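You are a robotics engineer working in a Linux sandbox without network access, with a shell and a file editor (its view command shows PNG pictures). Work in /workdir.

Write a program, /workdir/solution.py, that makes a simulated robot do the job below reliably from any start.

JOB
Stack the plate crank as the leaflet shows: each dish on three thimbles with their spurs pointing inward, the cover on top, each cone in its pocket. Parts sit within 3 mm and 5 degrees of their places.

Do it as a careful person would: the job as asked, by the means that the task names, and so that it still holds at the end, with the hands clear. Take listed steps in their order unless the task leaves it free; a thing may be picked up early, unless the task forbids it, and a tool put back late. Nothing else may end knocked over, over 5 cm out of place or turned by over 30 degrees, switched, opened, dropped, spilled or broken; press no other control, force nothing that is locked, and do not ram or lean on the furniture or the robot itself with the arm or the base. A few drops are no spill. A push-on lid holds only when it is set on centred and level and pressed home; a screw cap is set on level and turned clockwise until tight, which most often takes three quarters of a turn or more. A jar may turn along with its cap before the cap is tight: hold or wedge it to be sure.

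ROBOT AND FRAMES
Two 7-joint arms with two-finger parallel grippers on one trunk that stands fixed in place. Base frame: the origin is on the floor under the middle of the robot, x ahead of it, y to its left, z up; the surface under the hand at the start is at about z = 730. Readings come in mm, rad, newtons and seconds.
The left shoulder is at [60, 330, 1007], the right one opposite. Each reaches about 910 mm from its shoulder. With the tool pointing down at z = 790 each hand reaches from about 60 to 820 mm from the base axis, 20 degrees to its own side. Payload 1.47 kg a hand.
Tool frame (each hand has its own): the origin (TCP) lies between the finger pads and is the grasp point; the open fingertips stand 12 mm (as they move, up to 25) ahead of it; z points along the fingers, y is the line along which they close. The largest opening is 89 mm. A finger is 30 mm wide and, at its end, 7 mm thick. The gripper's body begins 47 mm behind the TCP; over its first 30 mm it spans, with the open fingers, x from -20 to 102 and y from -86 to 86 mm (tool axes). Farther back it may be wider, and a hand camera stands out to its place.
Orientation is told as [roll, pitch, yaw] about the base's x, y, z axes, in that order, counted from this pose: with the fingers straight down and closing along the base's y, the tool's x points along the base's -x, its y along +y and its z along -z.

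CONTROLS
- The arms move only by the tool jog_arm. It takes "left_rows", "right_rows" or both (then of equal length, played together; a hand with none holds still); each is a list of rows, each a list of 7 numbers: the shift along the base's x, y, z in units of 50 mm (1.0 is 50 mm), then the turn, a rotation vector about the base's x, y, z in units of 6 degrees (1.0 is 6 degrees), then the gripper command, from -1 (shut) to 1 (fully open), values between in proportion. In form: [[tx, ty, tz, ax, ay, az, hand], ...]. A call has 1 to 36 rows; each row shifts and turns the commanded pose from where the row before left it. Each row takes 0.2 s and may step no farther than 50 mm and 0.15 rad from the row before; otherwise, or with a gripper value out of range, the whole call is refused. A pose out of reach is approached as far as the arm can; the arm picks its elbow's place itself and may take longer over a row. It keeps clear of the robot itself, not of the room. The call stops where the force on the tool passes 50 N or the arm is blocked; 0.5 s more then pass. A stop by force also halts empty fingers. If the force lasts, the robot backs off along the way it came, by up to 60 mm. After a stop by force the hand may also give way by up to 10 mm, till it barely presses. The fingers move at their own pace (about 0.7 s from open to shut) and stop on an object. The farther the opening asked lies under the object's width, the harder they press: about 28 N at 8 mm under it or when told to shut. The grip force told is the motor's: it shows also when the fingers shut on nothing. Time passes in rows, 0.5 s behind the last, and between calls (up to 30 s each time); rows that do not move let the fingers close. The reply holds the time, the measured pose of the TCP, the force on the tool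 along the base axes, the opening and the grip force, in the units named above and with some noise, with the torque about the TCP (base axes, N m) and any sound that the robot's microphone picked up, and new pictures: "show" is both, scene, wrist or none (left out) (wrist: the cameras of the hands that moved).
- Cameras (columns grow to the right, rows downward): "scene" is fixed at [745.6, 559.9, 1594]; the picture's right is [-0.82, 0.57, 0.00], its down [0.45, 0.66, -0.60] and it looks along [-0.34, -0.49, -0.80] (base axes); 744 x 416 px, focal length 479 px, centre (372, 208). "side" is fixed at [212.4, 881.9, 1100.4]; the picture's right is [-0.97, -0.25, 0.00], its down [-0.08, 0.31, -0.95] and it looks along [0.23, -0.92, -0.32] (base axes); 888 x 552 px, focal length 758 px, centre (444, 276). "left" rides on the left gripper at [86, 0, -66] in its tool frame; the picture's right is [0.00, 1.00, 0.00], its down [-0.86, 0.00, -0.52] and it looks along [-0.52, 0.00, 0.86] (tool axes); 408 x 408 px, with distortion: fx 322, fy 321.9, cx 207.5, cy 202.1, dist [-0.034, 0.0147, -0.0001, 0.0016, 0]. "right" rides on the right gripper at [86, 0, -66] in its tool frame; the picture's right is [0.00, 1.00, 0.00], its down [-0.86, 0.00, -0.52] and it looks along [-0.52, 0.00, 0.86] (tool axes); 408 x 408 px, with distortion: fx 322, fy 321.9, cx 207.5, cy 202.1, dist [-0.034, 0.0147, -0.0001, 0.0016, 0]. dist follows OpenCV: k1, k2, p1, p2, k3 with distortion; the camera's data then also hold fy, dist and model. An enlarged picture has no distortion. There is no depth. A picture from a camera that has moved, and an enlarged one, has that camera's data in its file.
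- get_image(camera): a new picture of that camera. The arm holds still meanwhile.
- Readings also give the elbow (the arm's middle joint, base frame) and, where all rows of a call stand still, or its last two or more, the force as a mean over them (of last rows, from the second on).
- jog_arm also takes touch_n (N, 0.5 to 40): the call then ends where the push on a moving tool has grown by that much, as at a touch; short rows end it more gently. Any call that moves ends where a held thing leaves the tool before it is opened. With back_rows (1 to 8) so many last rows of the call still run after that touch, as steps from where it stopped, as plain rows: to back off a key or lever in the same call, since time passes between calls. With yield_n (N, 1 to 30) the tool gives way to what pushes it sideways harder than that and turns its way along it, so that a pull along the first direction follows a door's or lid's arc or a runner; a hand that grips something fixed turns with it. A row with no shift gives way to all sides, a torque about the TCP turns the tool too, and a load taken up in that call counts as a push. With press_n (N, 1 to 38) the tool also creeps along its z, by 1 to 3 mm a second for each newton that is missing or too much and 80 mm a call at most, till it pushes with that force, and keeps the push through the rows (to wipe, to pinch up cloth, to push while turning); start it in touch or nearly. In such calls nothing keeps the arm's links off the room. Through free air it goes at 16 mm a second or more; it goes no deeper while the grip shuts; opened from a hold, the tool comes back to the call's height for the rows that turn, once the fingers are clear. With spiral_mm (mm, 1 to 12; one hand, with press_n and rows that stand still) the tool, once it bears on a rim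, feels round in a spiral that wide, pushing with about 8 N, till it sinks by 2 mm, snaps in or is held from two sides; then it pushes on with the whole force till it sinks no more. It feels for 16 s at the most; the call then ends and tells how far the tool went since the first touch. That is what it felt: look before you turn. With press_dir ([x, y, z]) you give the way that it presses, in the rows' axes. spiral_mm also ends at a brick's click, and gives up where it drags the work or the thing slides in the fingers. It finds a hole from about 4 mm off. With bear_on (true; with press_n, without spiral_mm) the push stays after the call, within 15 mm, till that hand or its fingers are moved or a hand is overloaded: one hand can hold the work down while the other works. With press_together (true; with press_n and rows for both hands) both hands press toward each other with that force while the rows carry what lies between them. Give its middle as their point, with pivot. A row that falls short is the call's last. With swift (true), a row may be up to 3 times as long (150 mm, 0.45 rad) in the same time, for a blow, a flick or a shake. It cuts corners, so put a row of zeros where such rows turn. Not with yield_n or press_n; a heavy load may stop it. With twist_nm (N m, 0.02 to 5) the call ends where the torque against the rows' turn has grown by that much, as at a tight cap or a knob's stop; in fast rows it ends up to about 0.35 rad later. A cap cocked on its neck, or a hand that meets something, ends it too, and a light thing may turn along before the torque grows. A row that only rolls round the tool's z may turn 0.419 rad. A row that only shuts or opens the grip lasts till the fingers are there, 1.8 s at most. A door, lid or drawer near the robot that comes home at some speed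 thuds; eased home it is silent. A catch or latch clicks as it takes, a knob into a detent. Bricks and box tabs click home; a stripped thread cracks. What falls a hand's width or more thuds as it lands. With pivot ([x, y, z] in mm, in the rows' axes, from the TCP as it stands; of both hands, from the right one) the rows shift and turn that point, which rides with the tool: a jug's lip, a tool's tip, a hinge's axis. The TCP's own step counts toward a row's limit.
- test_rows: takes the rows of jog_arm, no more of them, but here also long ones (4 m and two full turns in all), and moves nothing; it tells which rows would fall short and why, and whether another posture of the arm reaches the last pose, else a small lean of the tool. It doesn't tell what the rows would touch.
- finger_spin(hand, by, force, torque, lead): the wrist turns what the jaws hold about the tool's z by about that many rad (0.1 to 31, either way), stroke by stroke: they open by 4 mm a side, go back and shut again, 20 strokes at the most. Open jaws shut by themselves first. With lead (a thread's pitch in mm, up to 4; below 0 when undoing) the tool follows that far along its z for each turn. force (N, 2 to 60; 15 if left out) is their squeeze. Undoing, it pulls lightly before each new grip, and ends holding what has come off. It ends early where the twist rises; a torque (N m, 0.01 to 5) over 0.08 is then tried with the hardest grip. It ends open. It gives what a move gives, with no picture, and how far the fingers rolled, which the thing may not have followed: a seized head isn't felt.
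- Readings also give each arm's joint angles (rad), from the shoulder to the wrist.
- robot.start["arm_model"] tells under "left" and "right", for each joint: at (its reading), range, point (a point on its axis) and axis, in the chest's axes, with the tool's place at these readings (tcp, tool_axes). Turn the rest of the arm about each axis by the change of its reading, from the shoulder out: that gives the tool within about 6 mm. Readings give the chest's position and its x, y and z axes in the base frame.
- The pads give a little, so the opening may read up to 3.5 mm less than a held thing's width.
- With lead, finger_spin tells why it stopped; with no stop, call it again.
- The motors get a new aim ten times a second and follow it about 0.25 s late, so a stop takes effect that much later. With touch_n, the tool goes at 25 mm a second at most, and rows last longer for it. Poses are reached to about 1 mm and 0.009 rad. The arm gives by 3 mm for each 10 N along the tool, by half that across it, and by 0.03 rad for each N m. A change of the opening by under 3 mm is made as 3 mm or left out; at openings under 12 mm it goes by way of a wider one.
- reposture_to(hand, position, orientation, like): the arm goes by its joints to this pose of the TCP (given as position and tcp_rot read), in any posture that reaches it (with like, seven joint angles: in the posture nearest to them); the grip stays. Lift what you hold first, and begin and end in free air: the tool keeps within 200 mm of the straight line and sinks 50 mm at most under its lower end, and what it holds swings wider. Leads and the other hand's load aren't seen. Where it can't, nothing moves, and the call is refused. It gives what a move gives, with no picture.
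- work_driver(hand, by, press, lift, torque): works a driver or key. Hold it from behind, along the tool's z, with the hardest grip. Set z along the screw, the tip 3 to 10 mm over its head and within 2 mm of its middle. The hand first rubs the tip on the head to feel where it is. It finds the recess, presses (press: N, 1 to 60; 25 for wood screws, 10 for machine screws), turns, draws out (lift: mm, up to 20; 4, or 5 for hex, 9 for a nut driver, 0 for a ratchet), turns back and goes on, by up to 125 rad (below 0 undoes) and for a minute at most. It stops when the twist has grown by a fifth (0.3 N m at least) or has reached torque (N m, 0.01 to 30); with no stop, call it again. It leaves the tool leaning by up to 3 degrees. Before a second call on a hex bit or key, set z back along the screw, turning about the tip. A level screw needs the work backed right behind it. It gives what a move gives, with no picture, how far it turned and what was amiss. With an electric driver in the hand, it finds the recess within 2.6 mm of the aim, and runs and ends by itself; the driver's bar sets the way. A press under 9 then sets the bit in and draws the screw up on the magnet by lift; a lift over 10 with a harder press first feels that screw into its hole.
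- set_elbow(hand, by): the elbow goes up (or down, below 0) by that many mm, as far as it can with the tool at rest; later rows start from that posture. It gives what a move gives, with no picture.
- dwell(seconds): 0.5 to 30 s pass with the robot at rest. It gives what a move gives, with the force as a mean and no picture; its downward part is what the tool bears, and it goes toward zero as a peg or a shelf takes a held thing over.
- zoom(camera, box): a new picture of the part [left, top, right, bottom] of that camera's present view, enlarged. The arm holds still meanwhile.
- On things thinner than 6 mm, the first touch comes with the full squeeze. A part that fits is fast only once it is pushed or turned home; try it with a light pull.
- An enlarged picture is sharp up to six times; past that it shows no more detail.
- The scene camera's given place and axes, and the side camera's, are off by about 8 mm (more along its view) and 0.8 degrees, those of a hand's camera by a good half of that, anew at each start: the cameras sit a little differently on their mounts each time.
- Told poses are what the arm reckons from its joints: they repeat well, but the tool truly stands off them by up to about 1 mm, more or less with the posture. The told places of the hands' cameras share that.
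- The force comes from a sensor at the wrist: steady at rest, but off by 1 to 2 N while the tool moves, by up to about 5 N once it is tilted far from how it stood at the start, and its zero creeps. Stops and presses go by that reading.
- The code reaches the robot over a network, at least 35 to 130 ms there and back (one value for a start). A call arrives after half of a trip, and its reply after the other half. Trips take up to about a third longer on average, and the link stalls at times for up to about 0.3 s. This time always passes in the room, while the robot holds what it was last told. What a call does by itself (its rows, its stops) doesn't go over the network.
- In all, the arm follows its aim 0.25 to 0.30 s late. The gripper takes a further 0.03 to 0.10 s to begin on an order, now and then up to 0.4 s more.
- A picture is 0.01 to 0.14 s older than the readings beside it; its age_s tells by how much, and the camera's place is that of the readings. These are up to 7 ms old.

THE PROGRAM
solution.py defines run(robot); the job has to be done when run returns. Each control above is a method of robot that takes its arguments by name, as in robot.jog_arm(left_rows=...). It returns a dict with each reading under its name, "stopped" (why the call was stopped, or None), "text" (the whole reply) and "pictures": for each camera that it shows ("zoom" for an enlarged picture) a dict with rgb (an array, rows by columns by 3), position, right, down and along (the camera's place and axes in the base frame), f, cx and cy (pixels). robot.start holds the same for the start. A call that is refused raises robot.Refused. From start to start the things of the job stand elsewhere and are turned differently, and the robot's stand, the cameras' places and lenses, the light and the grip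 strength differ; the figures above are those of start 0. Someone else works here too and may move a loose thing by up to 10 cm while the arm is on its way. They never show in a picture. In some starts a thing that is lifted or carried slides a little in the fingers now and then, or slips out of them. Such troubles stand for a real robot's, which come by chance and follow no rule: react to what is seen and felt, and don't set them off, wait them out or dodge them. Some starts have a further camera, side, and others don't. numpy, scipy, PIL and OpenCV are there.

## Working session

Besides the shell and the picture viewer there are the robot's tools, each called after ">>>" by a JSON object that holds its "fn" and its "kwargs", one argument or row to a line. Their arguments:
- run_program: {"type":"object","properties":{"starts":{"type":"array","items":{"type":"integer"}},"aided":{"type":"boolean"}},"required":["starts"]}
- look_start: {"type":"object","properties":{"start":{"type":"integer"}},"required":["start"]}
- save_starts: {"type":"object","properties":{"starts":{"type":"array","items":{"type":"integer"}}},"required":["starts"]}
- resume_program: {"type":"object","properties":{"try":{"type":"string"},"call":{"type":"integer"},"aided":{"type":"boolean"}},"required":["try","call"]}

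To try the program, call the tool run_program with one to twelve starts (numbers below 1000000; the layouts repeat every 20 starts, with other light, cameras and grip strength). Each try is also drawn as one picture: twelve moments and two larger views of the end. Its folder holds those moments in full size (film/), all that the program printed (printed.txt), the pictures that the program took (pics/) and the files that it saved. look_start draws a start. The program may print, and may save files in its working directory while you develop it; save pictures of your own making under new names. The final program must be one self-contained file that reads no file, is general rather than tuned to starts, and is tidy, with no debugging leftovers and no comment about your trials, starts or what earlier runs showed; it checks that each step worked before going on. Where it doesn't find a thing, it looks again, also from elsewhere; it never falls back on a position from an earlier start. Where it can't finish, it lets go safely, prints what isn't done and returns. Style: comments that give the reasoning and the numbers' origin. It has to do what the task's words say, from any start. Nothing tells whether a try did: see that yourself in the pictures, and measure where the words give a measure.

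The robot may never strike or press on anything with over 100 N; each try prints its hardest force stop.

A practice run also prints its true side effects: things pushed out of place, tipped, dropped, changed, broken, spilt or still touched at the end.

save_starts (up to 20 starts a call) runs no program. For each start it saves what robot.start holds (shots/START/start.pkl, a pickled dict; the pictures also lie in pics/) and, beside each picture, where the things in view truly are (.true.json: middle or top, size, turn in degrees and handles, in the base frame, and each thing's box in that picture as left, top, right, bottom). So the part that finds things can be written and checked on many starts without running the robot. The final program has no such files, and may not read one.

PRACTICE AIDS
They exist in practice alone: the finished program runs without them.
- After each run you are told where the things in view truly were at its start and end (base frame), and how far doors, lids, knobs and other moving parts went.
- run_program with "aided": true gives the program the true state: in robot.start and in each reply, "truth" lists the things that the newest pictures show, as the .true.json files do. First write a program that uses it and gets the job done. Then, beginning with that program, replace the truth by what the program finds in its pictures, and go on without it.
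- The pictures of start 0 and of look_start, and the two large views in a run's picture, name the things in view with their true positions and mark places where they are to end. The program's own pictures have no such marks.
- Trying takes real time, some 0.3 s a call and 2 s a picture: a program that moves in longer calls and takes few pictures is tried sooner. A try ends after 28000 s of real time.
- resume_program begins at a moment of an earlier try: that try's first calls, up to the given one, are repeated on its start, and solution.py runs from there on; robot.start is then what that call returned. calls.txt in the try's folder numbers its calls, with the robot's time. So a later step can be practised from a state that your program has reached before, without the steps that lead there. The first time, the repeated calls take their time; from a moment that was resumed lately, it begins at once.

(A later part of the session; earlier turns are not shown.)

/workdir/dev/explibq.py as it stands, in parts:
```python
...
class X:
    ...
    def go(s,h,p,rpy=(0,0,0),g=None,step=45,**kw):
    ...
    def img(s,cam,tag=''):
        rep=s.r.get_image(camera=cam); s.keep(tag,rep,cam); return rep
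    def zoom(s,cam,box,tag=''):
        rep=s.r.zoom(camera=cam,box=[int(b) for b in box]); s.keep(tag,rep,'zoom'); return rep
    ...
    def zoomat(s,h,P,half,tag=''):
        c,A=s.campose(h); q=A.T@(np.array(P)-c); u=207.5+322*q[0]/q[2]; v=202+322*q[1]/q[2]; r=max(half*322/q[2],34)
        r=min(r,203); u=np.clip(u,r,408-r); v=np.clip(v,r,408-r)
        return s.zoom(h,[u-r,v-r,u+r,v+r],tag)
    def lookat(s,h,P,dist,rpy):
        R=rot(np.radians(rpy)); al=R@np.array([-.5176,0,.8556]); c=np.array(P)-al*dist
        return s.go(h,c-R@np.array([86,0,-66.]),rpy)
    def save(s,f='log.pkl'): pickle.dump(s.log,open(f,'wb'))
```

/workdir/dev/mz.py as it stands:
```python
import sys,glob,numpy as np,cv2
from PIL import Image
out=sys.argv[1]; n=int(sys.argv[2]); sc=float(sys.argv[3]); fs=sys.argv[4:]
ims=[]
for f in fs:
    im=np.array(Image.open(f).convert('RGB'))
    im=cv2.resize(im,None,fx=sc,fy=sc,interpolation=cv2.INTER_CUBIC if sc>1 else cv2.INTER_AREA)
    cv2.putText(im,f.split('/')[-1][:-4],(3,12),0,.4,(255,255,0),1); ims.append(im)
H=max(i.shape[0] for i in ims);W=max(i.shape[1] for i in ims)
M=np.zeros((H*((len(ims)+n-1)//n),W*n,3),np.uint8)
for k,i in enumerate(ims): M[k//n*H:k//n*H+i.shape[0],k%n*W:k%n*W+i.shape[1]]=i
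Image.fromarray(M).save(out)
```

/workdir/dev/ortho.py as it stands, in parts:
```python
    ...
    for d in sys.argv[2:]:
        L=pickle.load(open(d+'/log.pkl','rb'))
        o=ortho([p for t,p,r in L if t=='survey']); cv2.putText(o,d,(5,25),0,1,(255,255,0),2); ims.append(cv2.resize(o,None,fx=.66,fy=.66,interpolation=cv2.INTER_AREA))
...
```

View /workdir/pics/a.png

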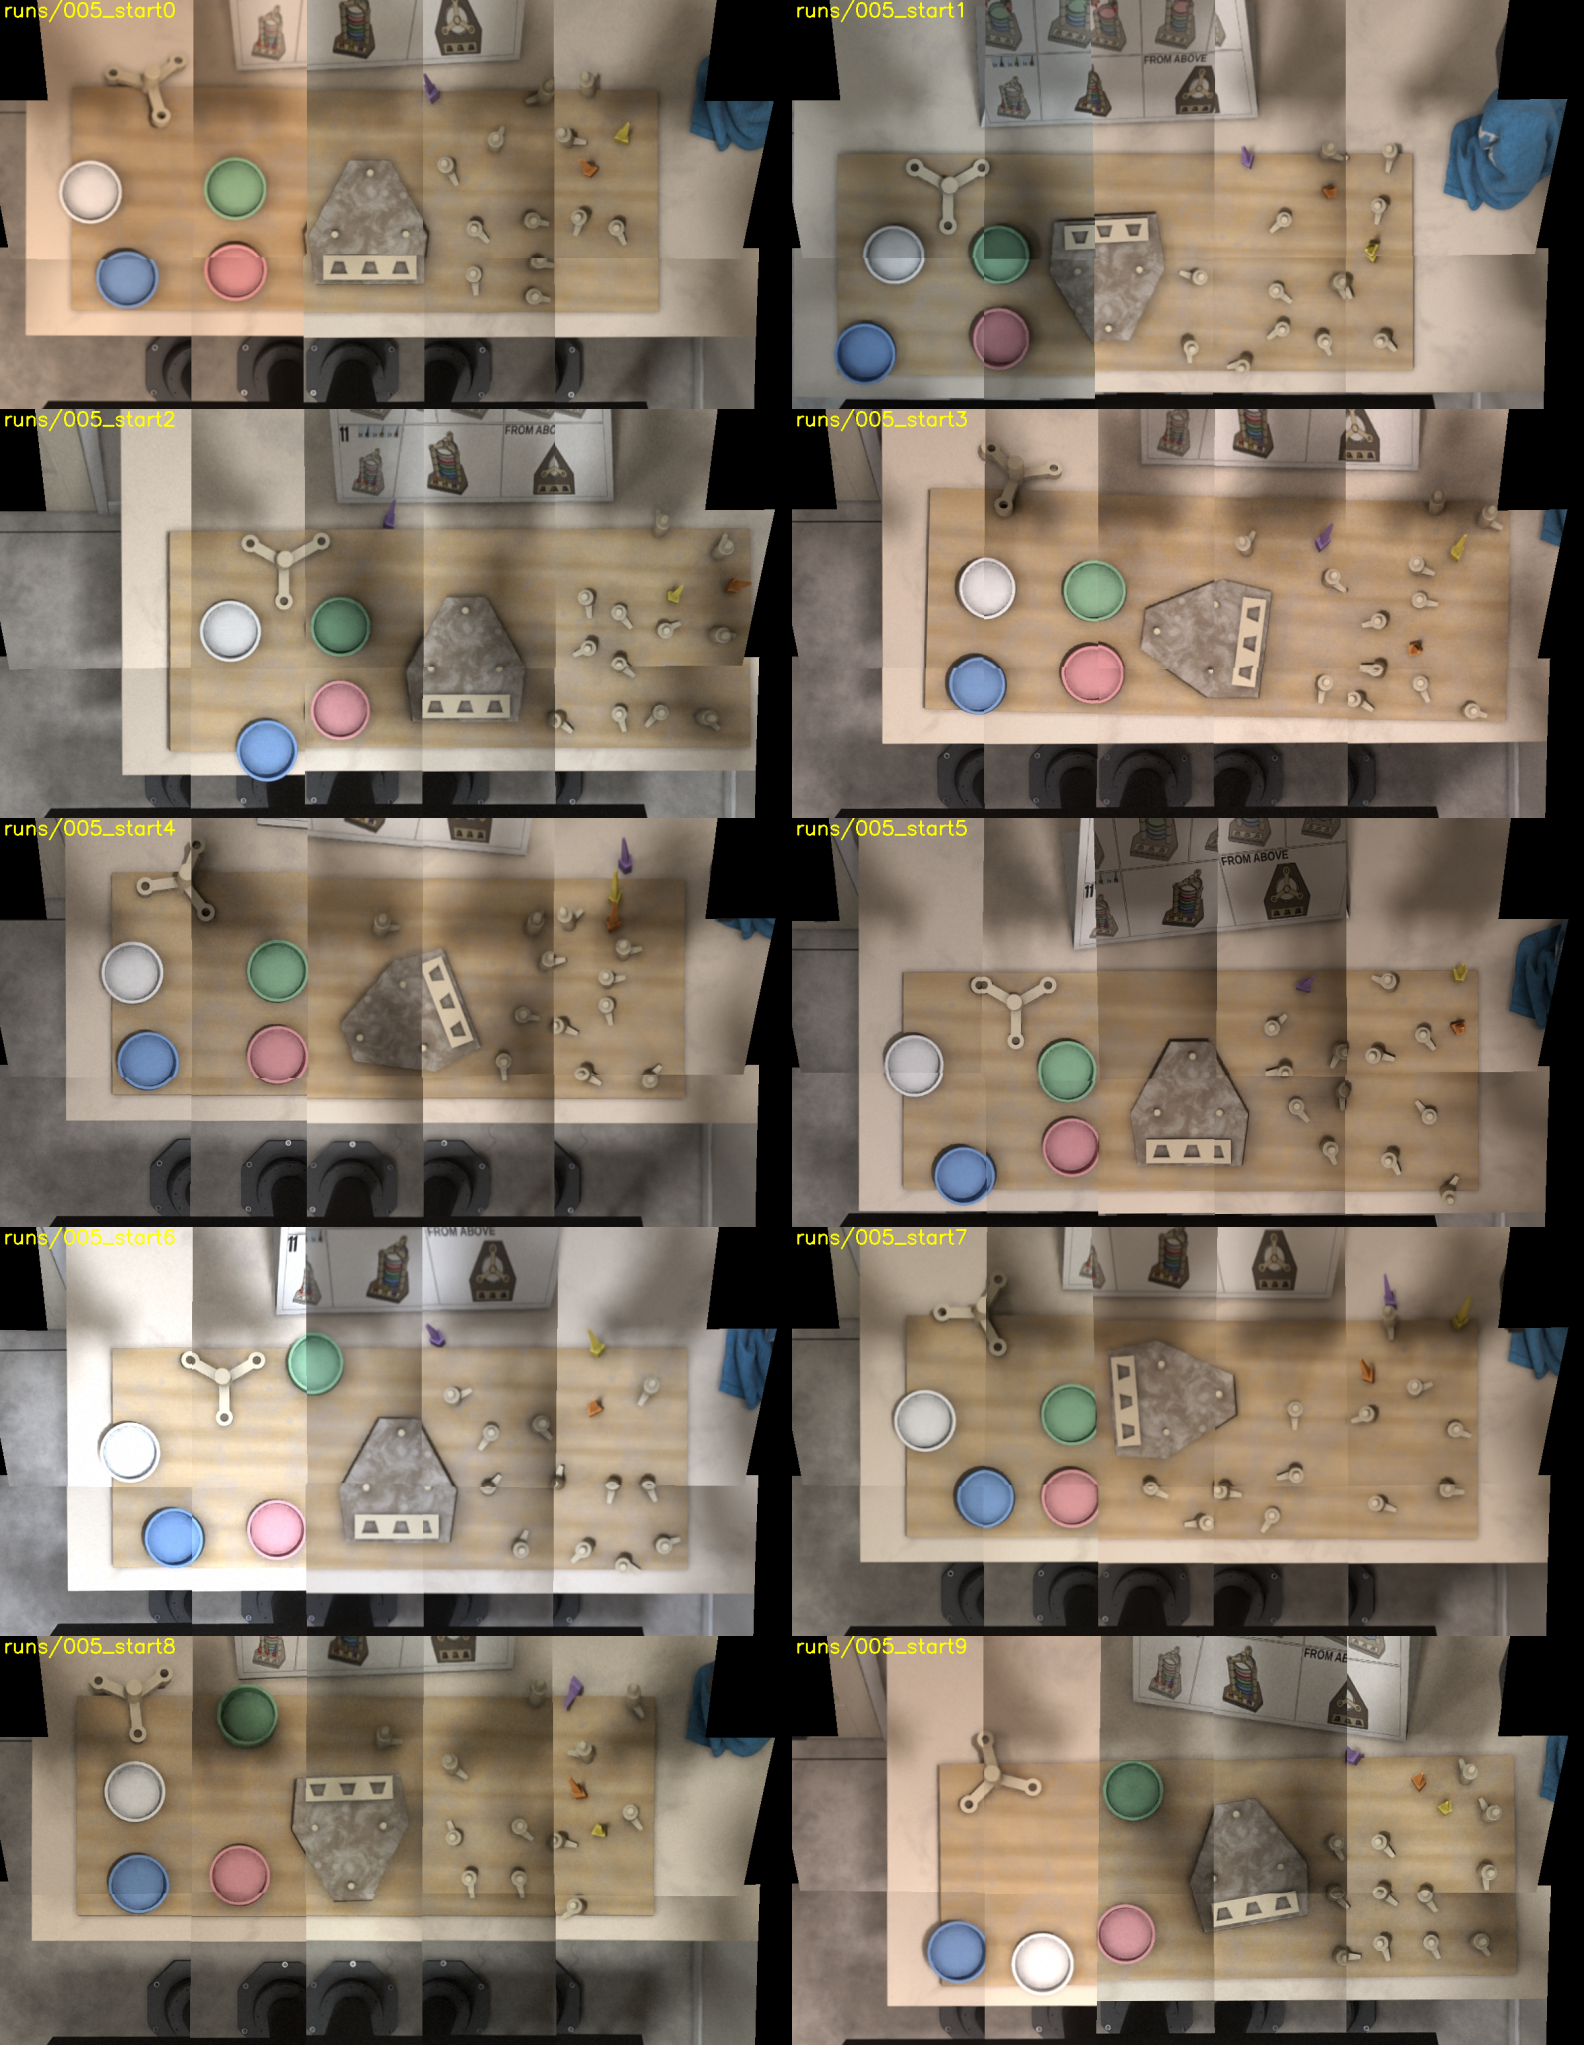

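View /workdir/pics/leaf.png

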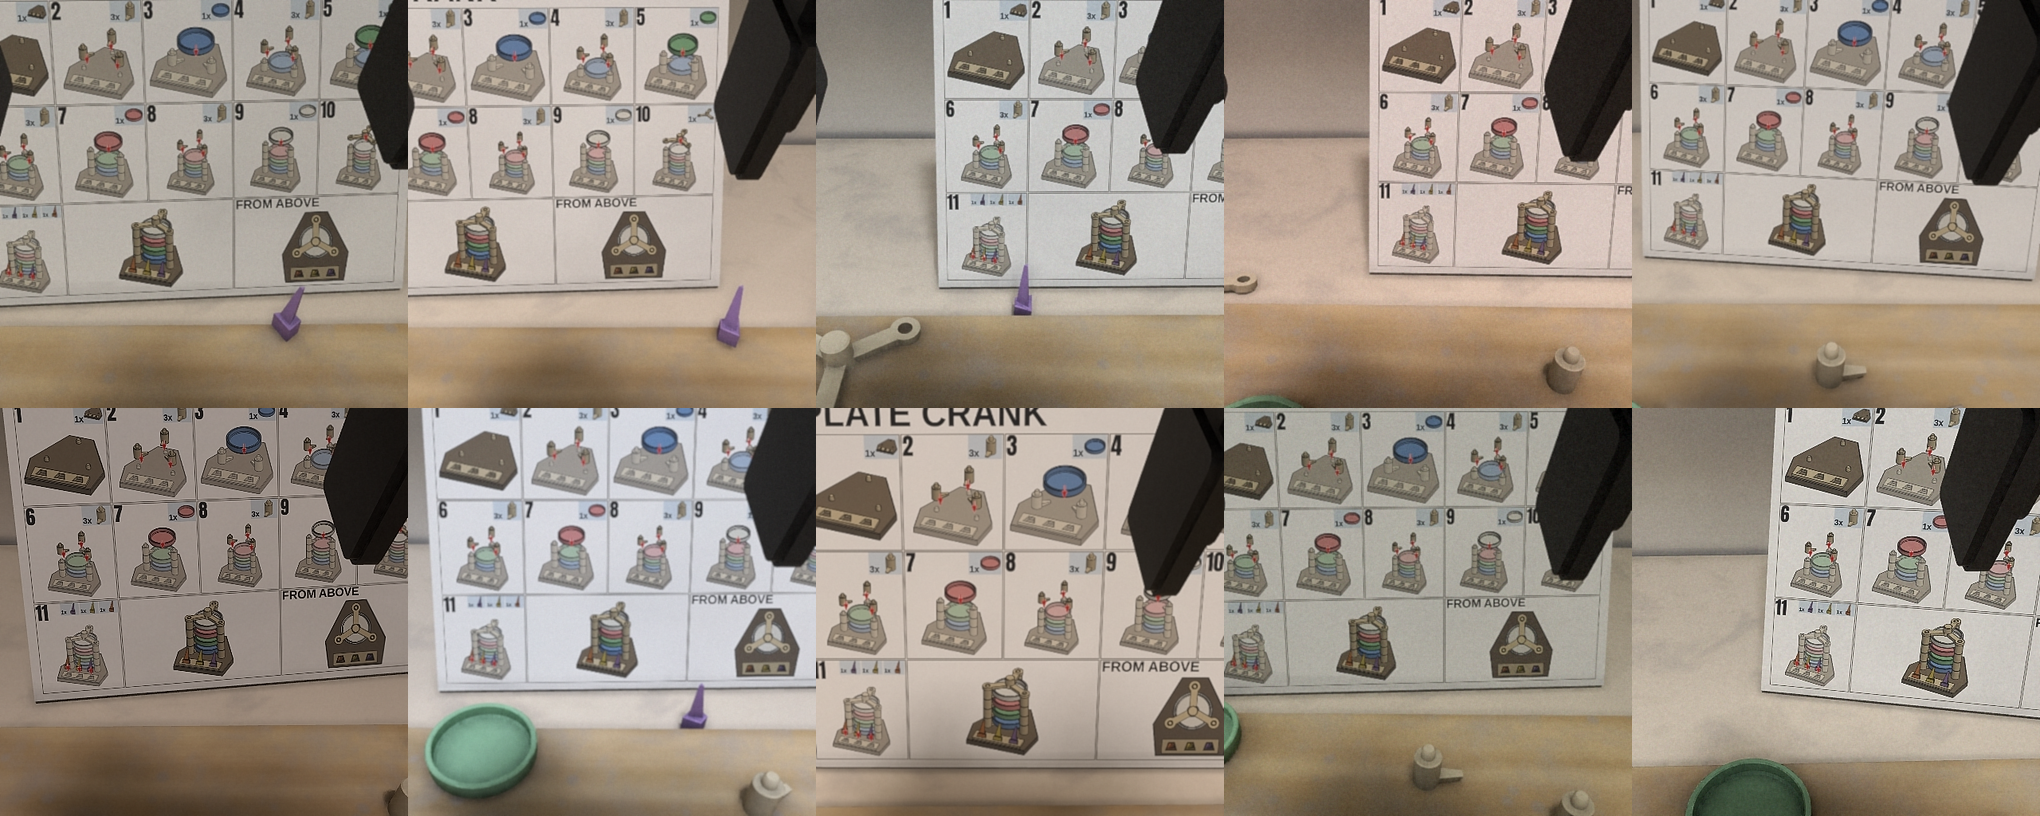

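```bash
cd /workdir; cat dev/explibq.py > solution.py; cat >> solution.py <<'E'
def run(robot):
    x=X(robot)
    x.go('left',[380,450,1020],(0,0,0))
    def views(h,P,half,tag,L):
        for d,p,y in L:
            x.lookat(h,P,d,(0,p,y)); x.zoomat(h,P,half,tag)
    B=[375,40,757]
    views('right',B,105,'base',[(270,31,0),(260,0,0),(260,-20,-30),(260,0,-70),(260,0,-130),(260,0,-190),(260,0,-120),(300,0,-40)])
    views('right',[440,40,760],35,'rack',[(200,31,0),(200,-15,0),(200,0,-60)])
    x.go('right',[450,-200,950])
    views('right',[510,-293,768],36,'cone',[(220,31,0),(200,0,0),(210,-32,0),(210,-32,-45),(210,-32,-90),(210,-10,-135),(210,0,-180),(210,0,-230),(240,0,-120)])
    x.go('right',[450,-200,950])
    views('right',[383,-91,761],30,'th',[(200,31,0),(190,0,0),(200,-35,0),(200,-35,-40),(200,-5,-90),(200,0,-150),(240,0,-70)])
    x.go('right',[380,-400,1000])
    views('left',[520,282,752],80,'cover',[(240,31,0),(220,0,0),(230,-30,0),(230,-30,50),(230,0,100),(230,0,160),(240,0,70)])
    views('left',[415,205,750],52,'dish',[(220,31,0),(200,0,0),(220,-30,0),(220,-42,10)])
    x.go('left',[430,300,950])
    for g in (1,0,-.5,-1):
        x.go('left',[430,300,950],g=g); x.r.dwell(seconds=1); x.img('left','fing'); print(x.log[-1][2]['left_opening'])
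    x.zoom('side',[0,0,888,552],'side')
    x.save()
E
```

```text
(no output)
```

>>> {"fn": "run_program", "kwargs": {
  "starts": [1],
  "aided": true
}}

```text
start 1: the program crashed; ended at 86 s after 84 calls; force stops 0; side effects: none; picture: runs/006_start1/film.png
truly, at the start (base frame, mm): crank base middle [375.0, 40.0, 754.0], turned 93.0 degrees; kiln thimble middle [245.0, -158.0, 761.0], turned 16.0 degrees; kiln thimble middle [383.0, -91.0, 761.0], turned -19.0 degrees; kiln thimble middle [266.0, -88.0, 761.0], turned 95.0 degrees; glazed dish middle [267.0, 408.0, 750.0], turned 108.0 degrees; kiln thimble middle [297.0, -219.0, 761.0], turned 39.0 degrees; kiln thimble middle [355.0, -224.0, 761.0], turned 143.0 degrees; kiln thimble middle [458.0, -222.0, 761.0], turned 43.0 degrees; glazed dish middle [415.0, 205.0, 750.0], turned -90.0 degrees; kiln thimble middle [277.0, -293.0, 761.0], turned 117.0 degrees; kiln thimble middle [366.0, -317.0, 761.0], turned 118.0 degrees; kiln thimble middle [475.0, -372.0, 761.0], turned 77.0 degrees; glazed dish middle [290.0, 205.0, 750.0], turned -90.0 degrees; kiln thimble middle [567.0, -304.0, 761.0], turned 158.0 degrees; kiln thimble middle [280.0, -383.0, 761.0], turned 134.0 degrees; kiln thimble middle [557.0, -389.0, 761.0], turned 78.0 degrees
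truly, at the end (base frame, mm): crank base middle [375.0, 40.0, 754.0], turned 93.0 degrees; kiln thimble middle [245.0, -158.0, 761.0], turned 16.0 degrees; kiln thimble middle [383.0, -91.0, 761.0], turned -19.0 degrees; kiln thimble middle [266.0, -88.0, 761.0], turned 95.0 degrees; glazed dish middle [267.0, 408.0, 750.0], turned 108.0 degrees; kiln thimble middle [297.0, -219.0, 761.0], turned 39.0 degrees; kiln thimble middle [355.0, -224.0, 761.0], turned 143.0 degrees; kiln thimble middle [458.0, -222.0, 761.0], turned 43.0 degrees; glazed dish middle [415.0, 205.0, 750.0], turned -90.0 degrees; kiln thimble middle [277.0, -293.0, 761.0], turned 117.0 degrees; kiln thimble middle [366.0, -317.0, 761.0], turned 118.0 degrees; kiln thimble middle [475.0, -372.0, 761.0], turned 77.0 degrees; glazed dish middle [290.0, 205.0, 750.0], turned -90.0 degrees; kiln thimble middle [567.0, -304.0, 761.0], turned 158.0 degrees; kiln thimble middle [280.0, -383.0, 761.0], turned 134.0 degrees; kiln thimble middle [557.0, -389.0, 761.0], turned 78.0 degrees
left [459.5687037  209.98078553 848.74173051] [442.1 247.2 849.2] None
left [525.73872498 249.45407338 882.788     ] [442.8 246.7 849.6] None
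left [551.05496173 270.6969183  882.788     ] [442.5 246.5 849.2] None
left [506.92662204 246.08118926 891.344     ] [442.5 246.5 849.3] None
left [329.74613995 205.         841.92001716] [362.  205.1 848.5] None
left [314.05513244 187.20069629 822.18607005] [362.2 204.8 848.5] None
Traceback (most recent call last):
  File "solution.py", line 56, in run
    x.go('left',[430,300,950],g=g); x.r.dwell(seconds=1); x.img('left','fing'); print(x.log[-1][2]['left_opening'])
                                                                                      ~~~~~~~~~~~~^^^^^^^^^^^^^^^^
KeyError: 'left_opening'
```

```bash
cd /workdir; cat > dev/ml.py <<'E'
import sys,pickle,numpy as np,cv2
from PIL import Image
out=sys.argv[1]; n=int(sys.argv[2]); sc=float(sys.argv[3]); L=pickle.load(open(sys.argv[4]+'/log.pkl','rb')); tags=sys.argv[5:]
ims=[]
for i,(t,p,r) in enumerate(L):
    if t not in tags and str(i) not in tags: continue
    im=cv2.resize(p['rgb'],None,fx=sc,fy=sc,interpolation=cv2.INTER_CUBIC if sc>1 else cv2.INTER_AREA)
    cv2.putText(im,f'{i} {t}',(3,12),0,.45,(255,255,0),1); ims.append(im)
H=max(i.shape[0] for i in ims);W=max(i.shape[1] for i in ims)
M=np.zeros((H*((len(ims)+n-1)//n),W*n,3),np.uint8)
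for k,i in enumerate(ims): M[k//n*H:k//n*H+i.shape[0],k%n*W:k%n*W+i.shape[1]]=i
Image.fromarray(M).save(out)
E
python3 dev/ml.py pics/a.png 4 1 runs/006_start1 cone th; python3 dev/ml.py pics/b.png 4 1 runs/006_start1 cover dish rack 43 44
```

```text
Traceback (most recent call last):
  File "/workdir/dev/ml.py", line 3, in <module>
    out=sys.argv[1]; n=int(sys.argv[2]); sc=float(sys.argv[3]); L=pickle.load(open(sys.argv[4]+'/log.pkl','rb')); tags=sys.argv[5:]
                                                                              ~~~~^^^^^^^^^^^^^^^^^^^^^^^^^^^^^
FileNotFoundError: [Errno 2] No such file or directory: 'runs/006_start1/log.pkl'
Traceback (most recent call last):
  File "/workdir/dev/ml.py", line 3, in <module>
    out=sys.argv[1]; n=int(sys.argv[2]); sc=float(sys.argv[3]); L=pickle.load(open(sys.argv[4]+'/log.pkl','rb')); tags=sys.argv[5:]
                                                                              ~~~~^^^^^^^^^^^^^^^^^^^^^^^^^^^^^
FileNotFoundError: [Errno 2] No such file or directory: 'runs/006_start1/log.pkl'
```

View /workdir/pics/a.png

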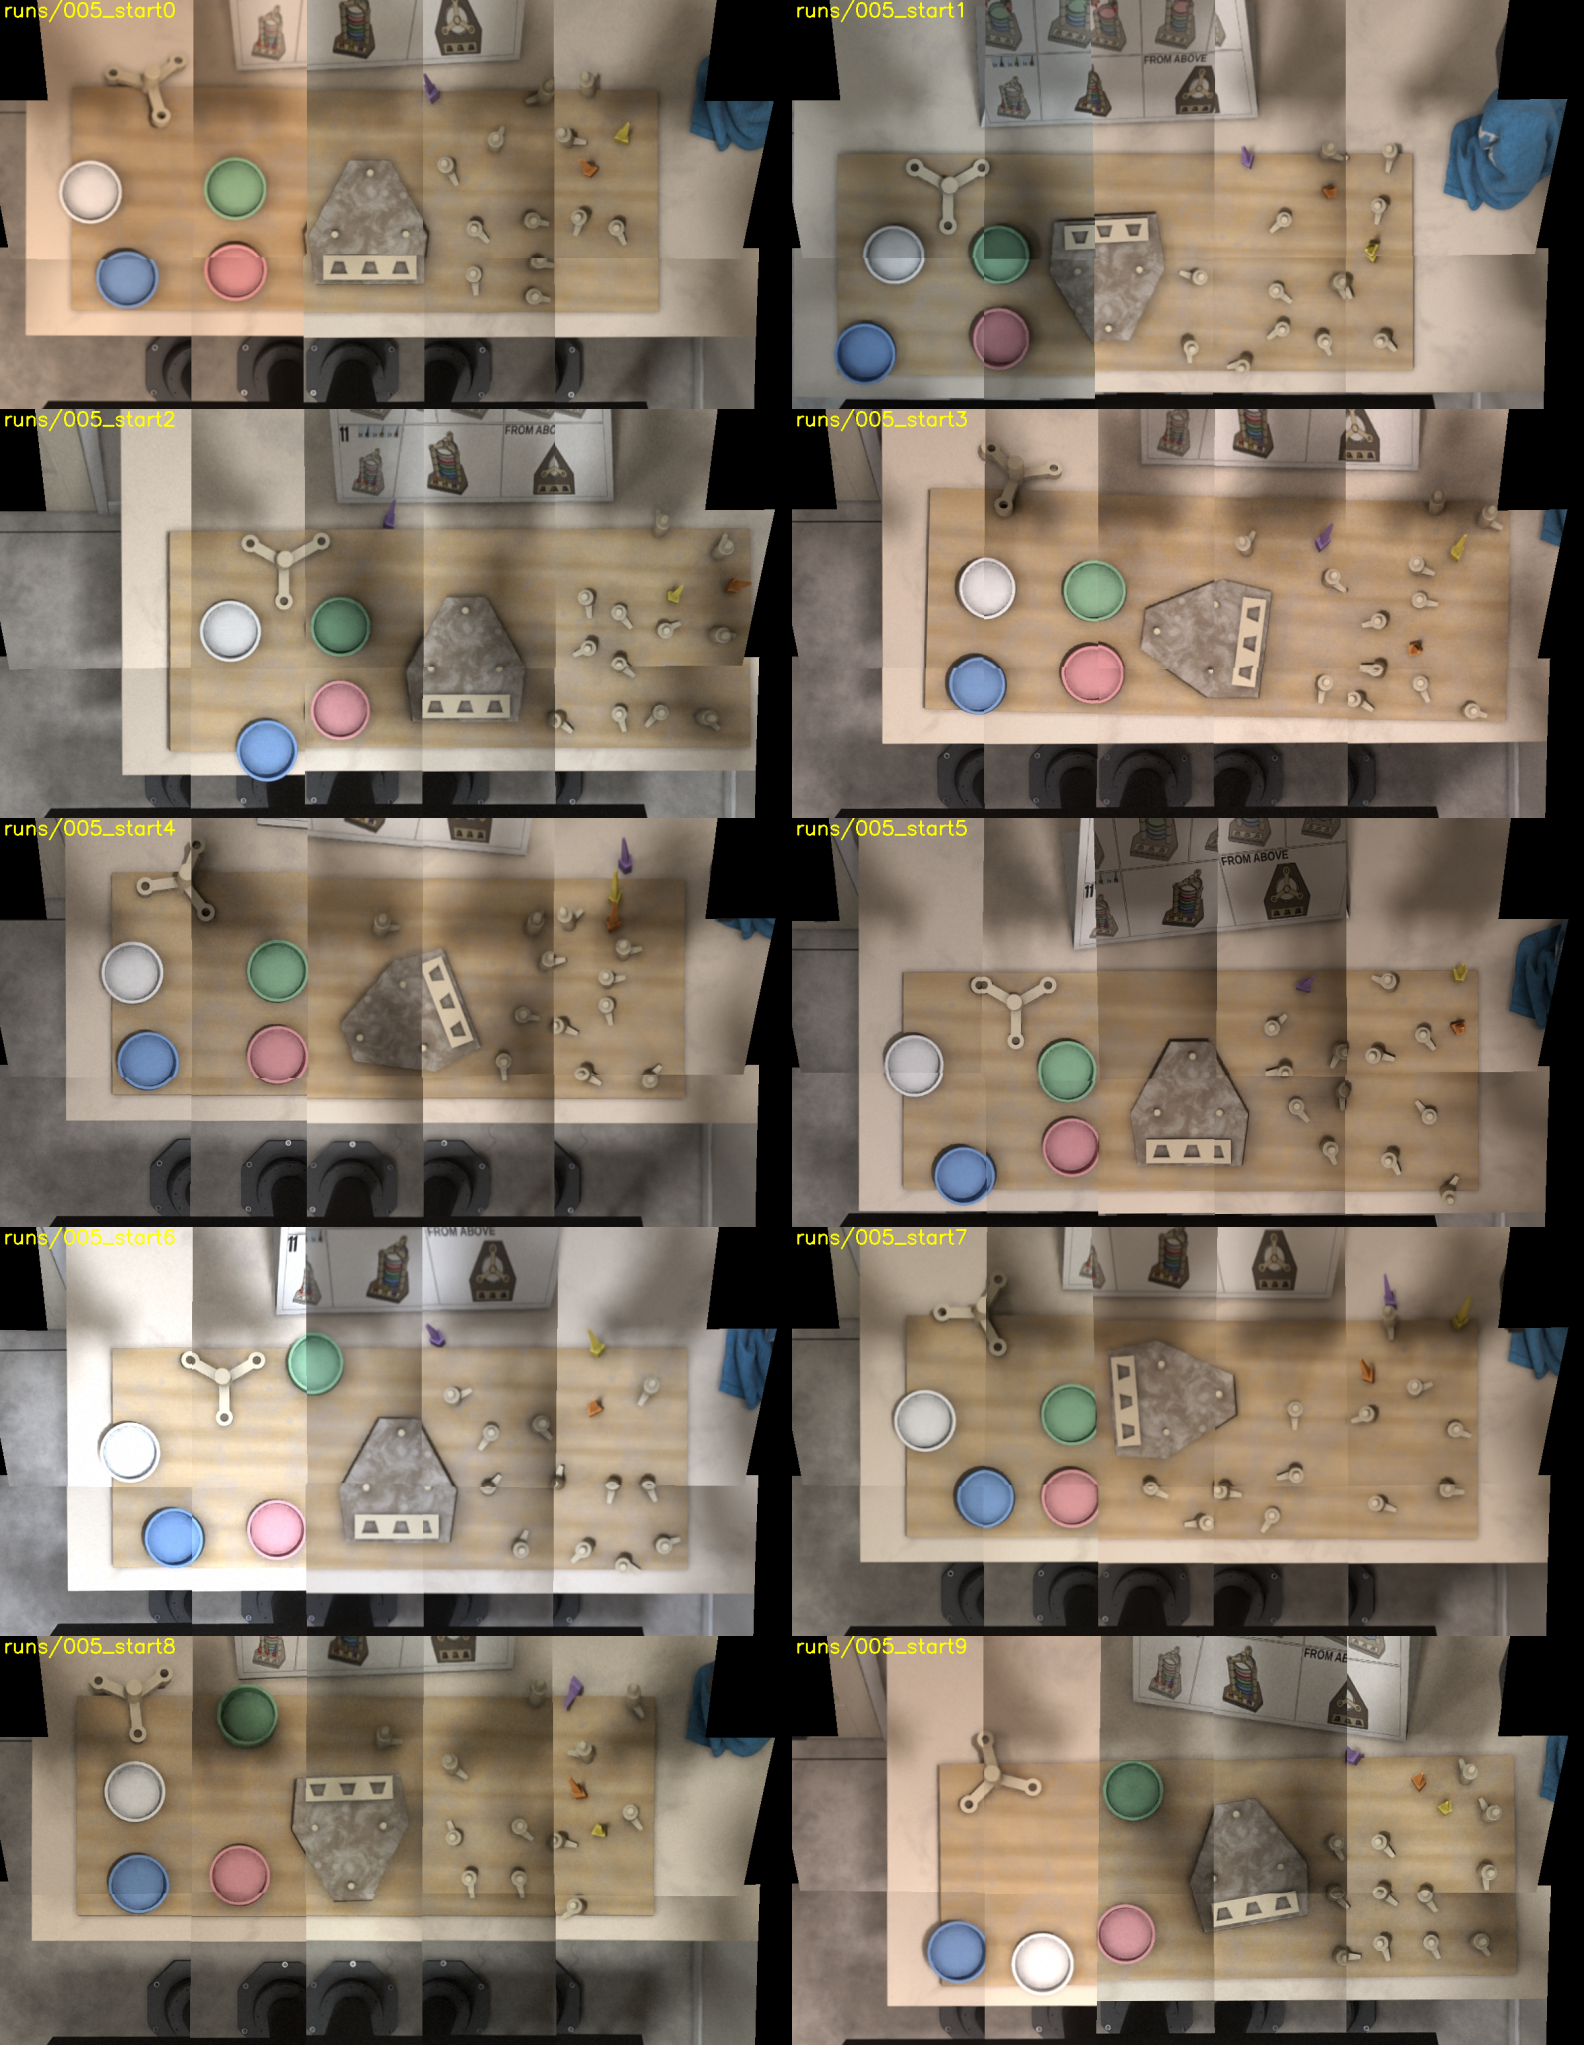

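View /workdir/pics/b.png

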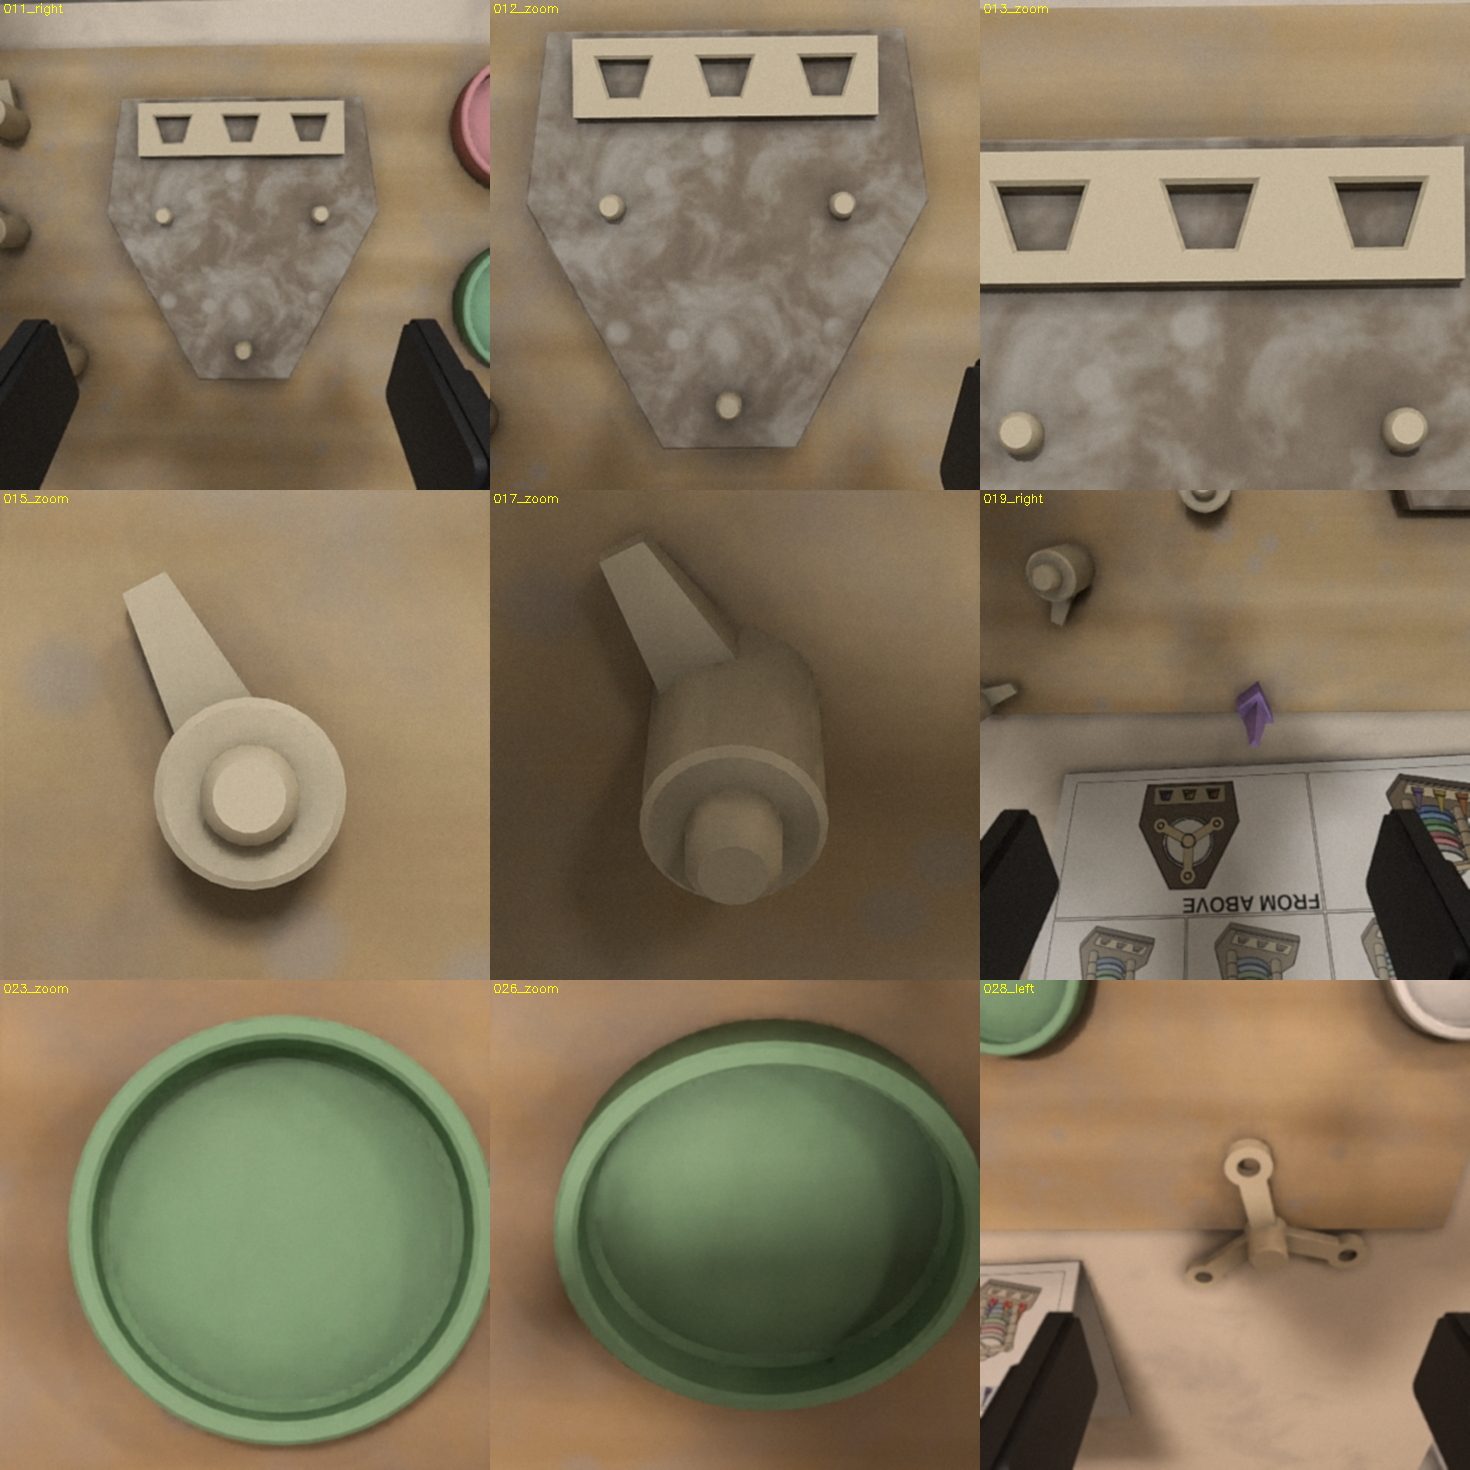

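```bash
cd /workdir; ls runs/006_start1/pics/*.png | xargs -n1 basename | tr '\n' ' '; F=($(ls runs/006_start1/pics/*zoom.png)); python3 dev/mz.py pics/c.png 4 1 ${F[@]:11:16};  python3 dev/mz.py pics/d.png 4 1 ${F[@]:8:3} ${F[@]:27:4} ${F[@]:34:4}; tail -32 runs/006_start1/calls.txt | cut -c1-100 | head -12
```

```text
000_left.png 000_right.png 000_scene.png 000_side.png 003_zoom.png 005_zoom.png 008_zoom.png 010_zoom.png 012_zoom.png 015_zoom.png 017_zoom.png 020_zoom.png 022_zoom.png 024_zoom.png 027_zoom.png 030_zoom.png 033_zoom.png 035_zoom.png 037_zoom.png 040_zoom.png 042_zoom.png 044_zoom.png 047_zoom.png 049_zoom.png 053_zoom.png 055_zoom.png 058_zoom.png 060_zoom.png 062_zoom.png 065_zoom.png 067_zoom.png 071_zoom.png 073_zoom.png 076_zoom.png 078_zoom.png 080_zoom.png 082_zoom.png 084_zoom.png 087_zoom.png 089_zoom.png 091_zoom.png 093_zoom.png 098_left.png 53 56.1 s zoom
54 58.3 s jog_arm
55 58.4 s zoom
56 61.0 s jog_arm
57 61.1 s zoom
58 63.5 s jog_arm
59 66.5 s jog_arm
60 66.6 s zoom
61 67.9 s jog_arm
62 68.0 s zoom
63 70.4 s jog_arm
64 70.5 s zoom
```

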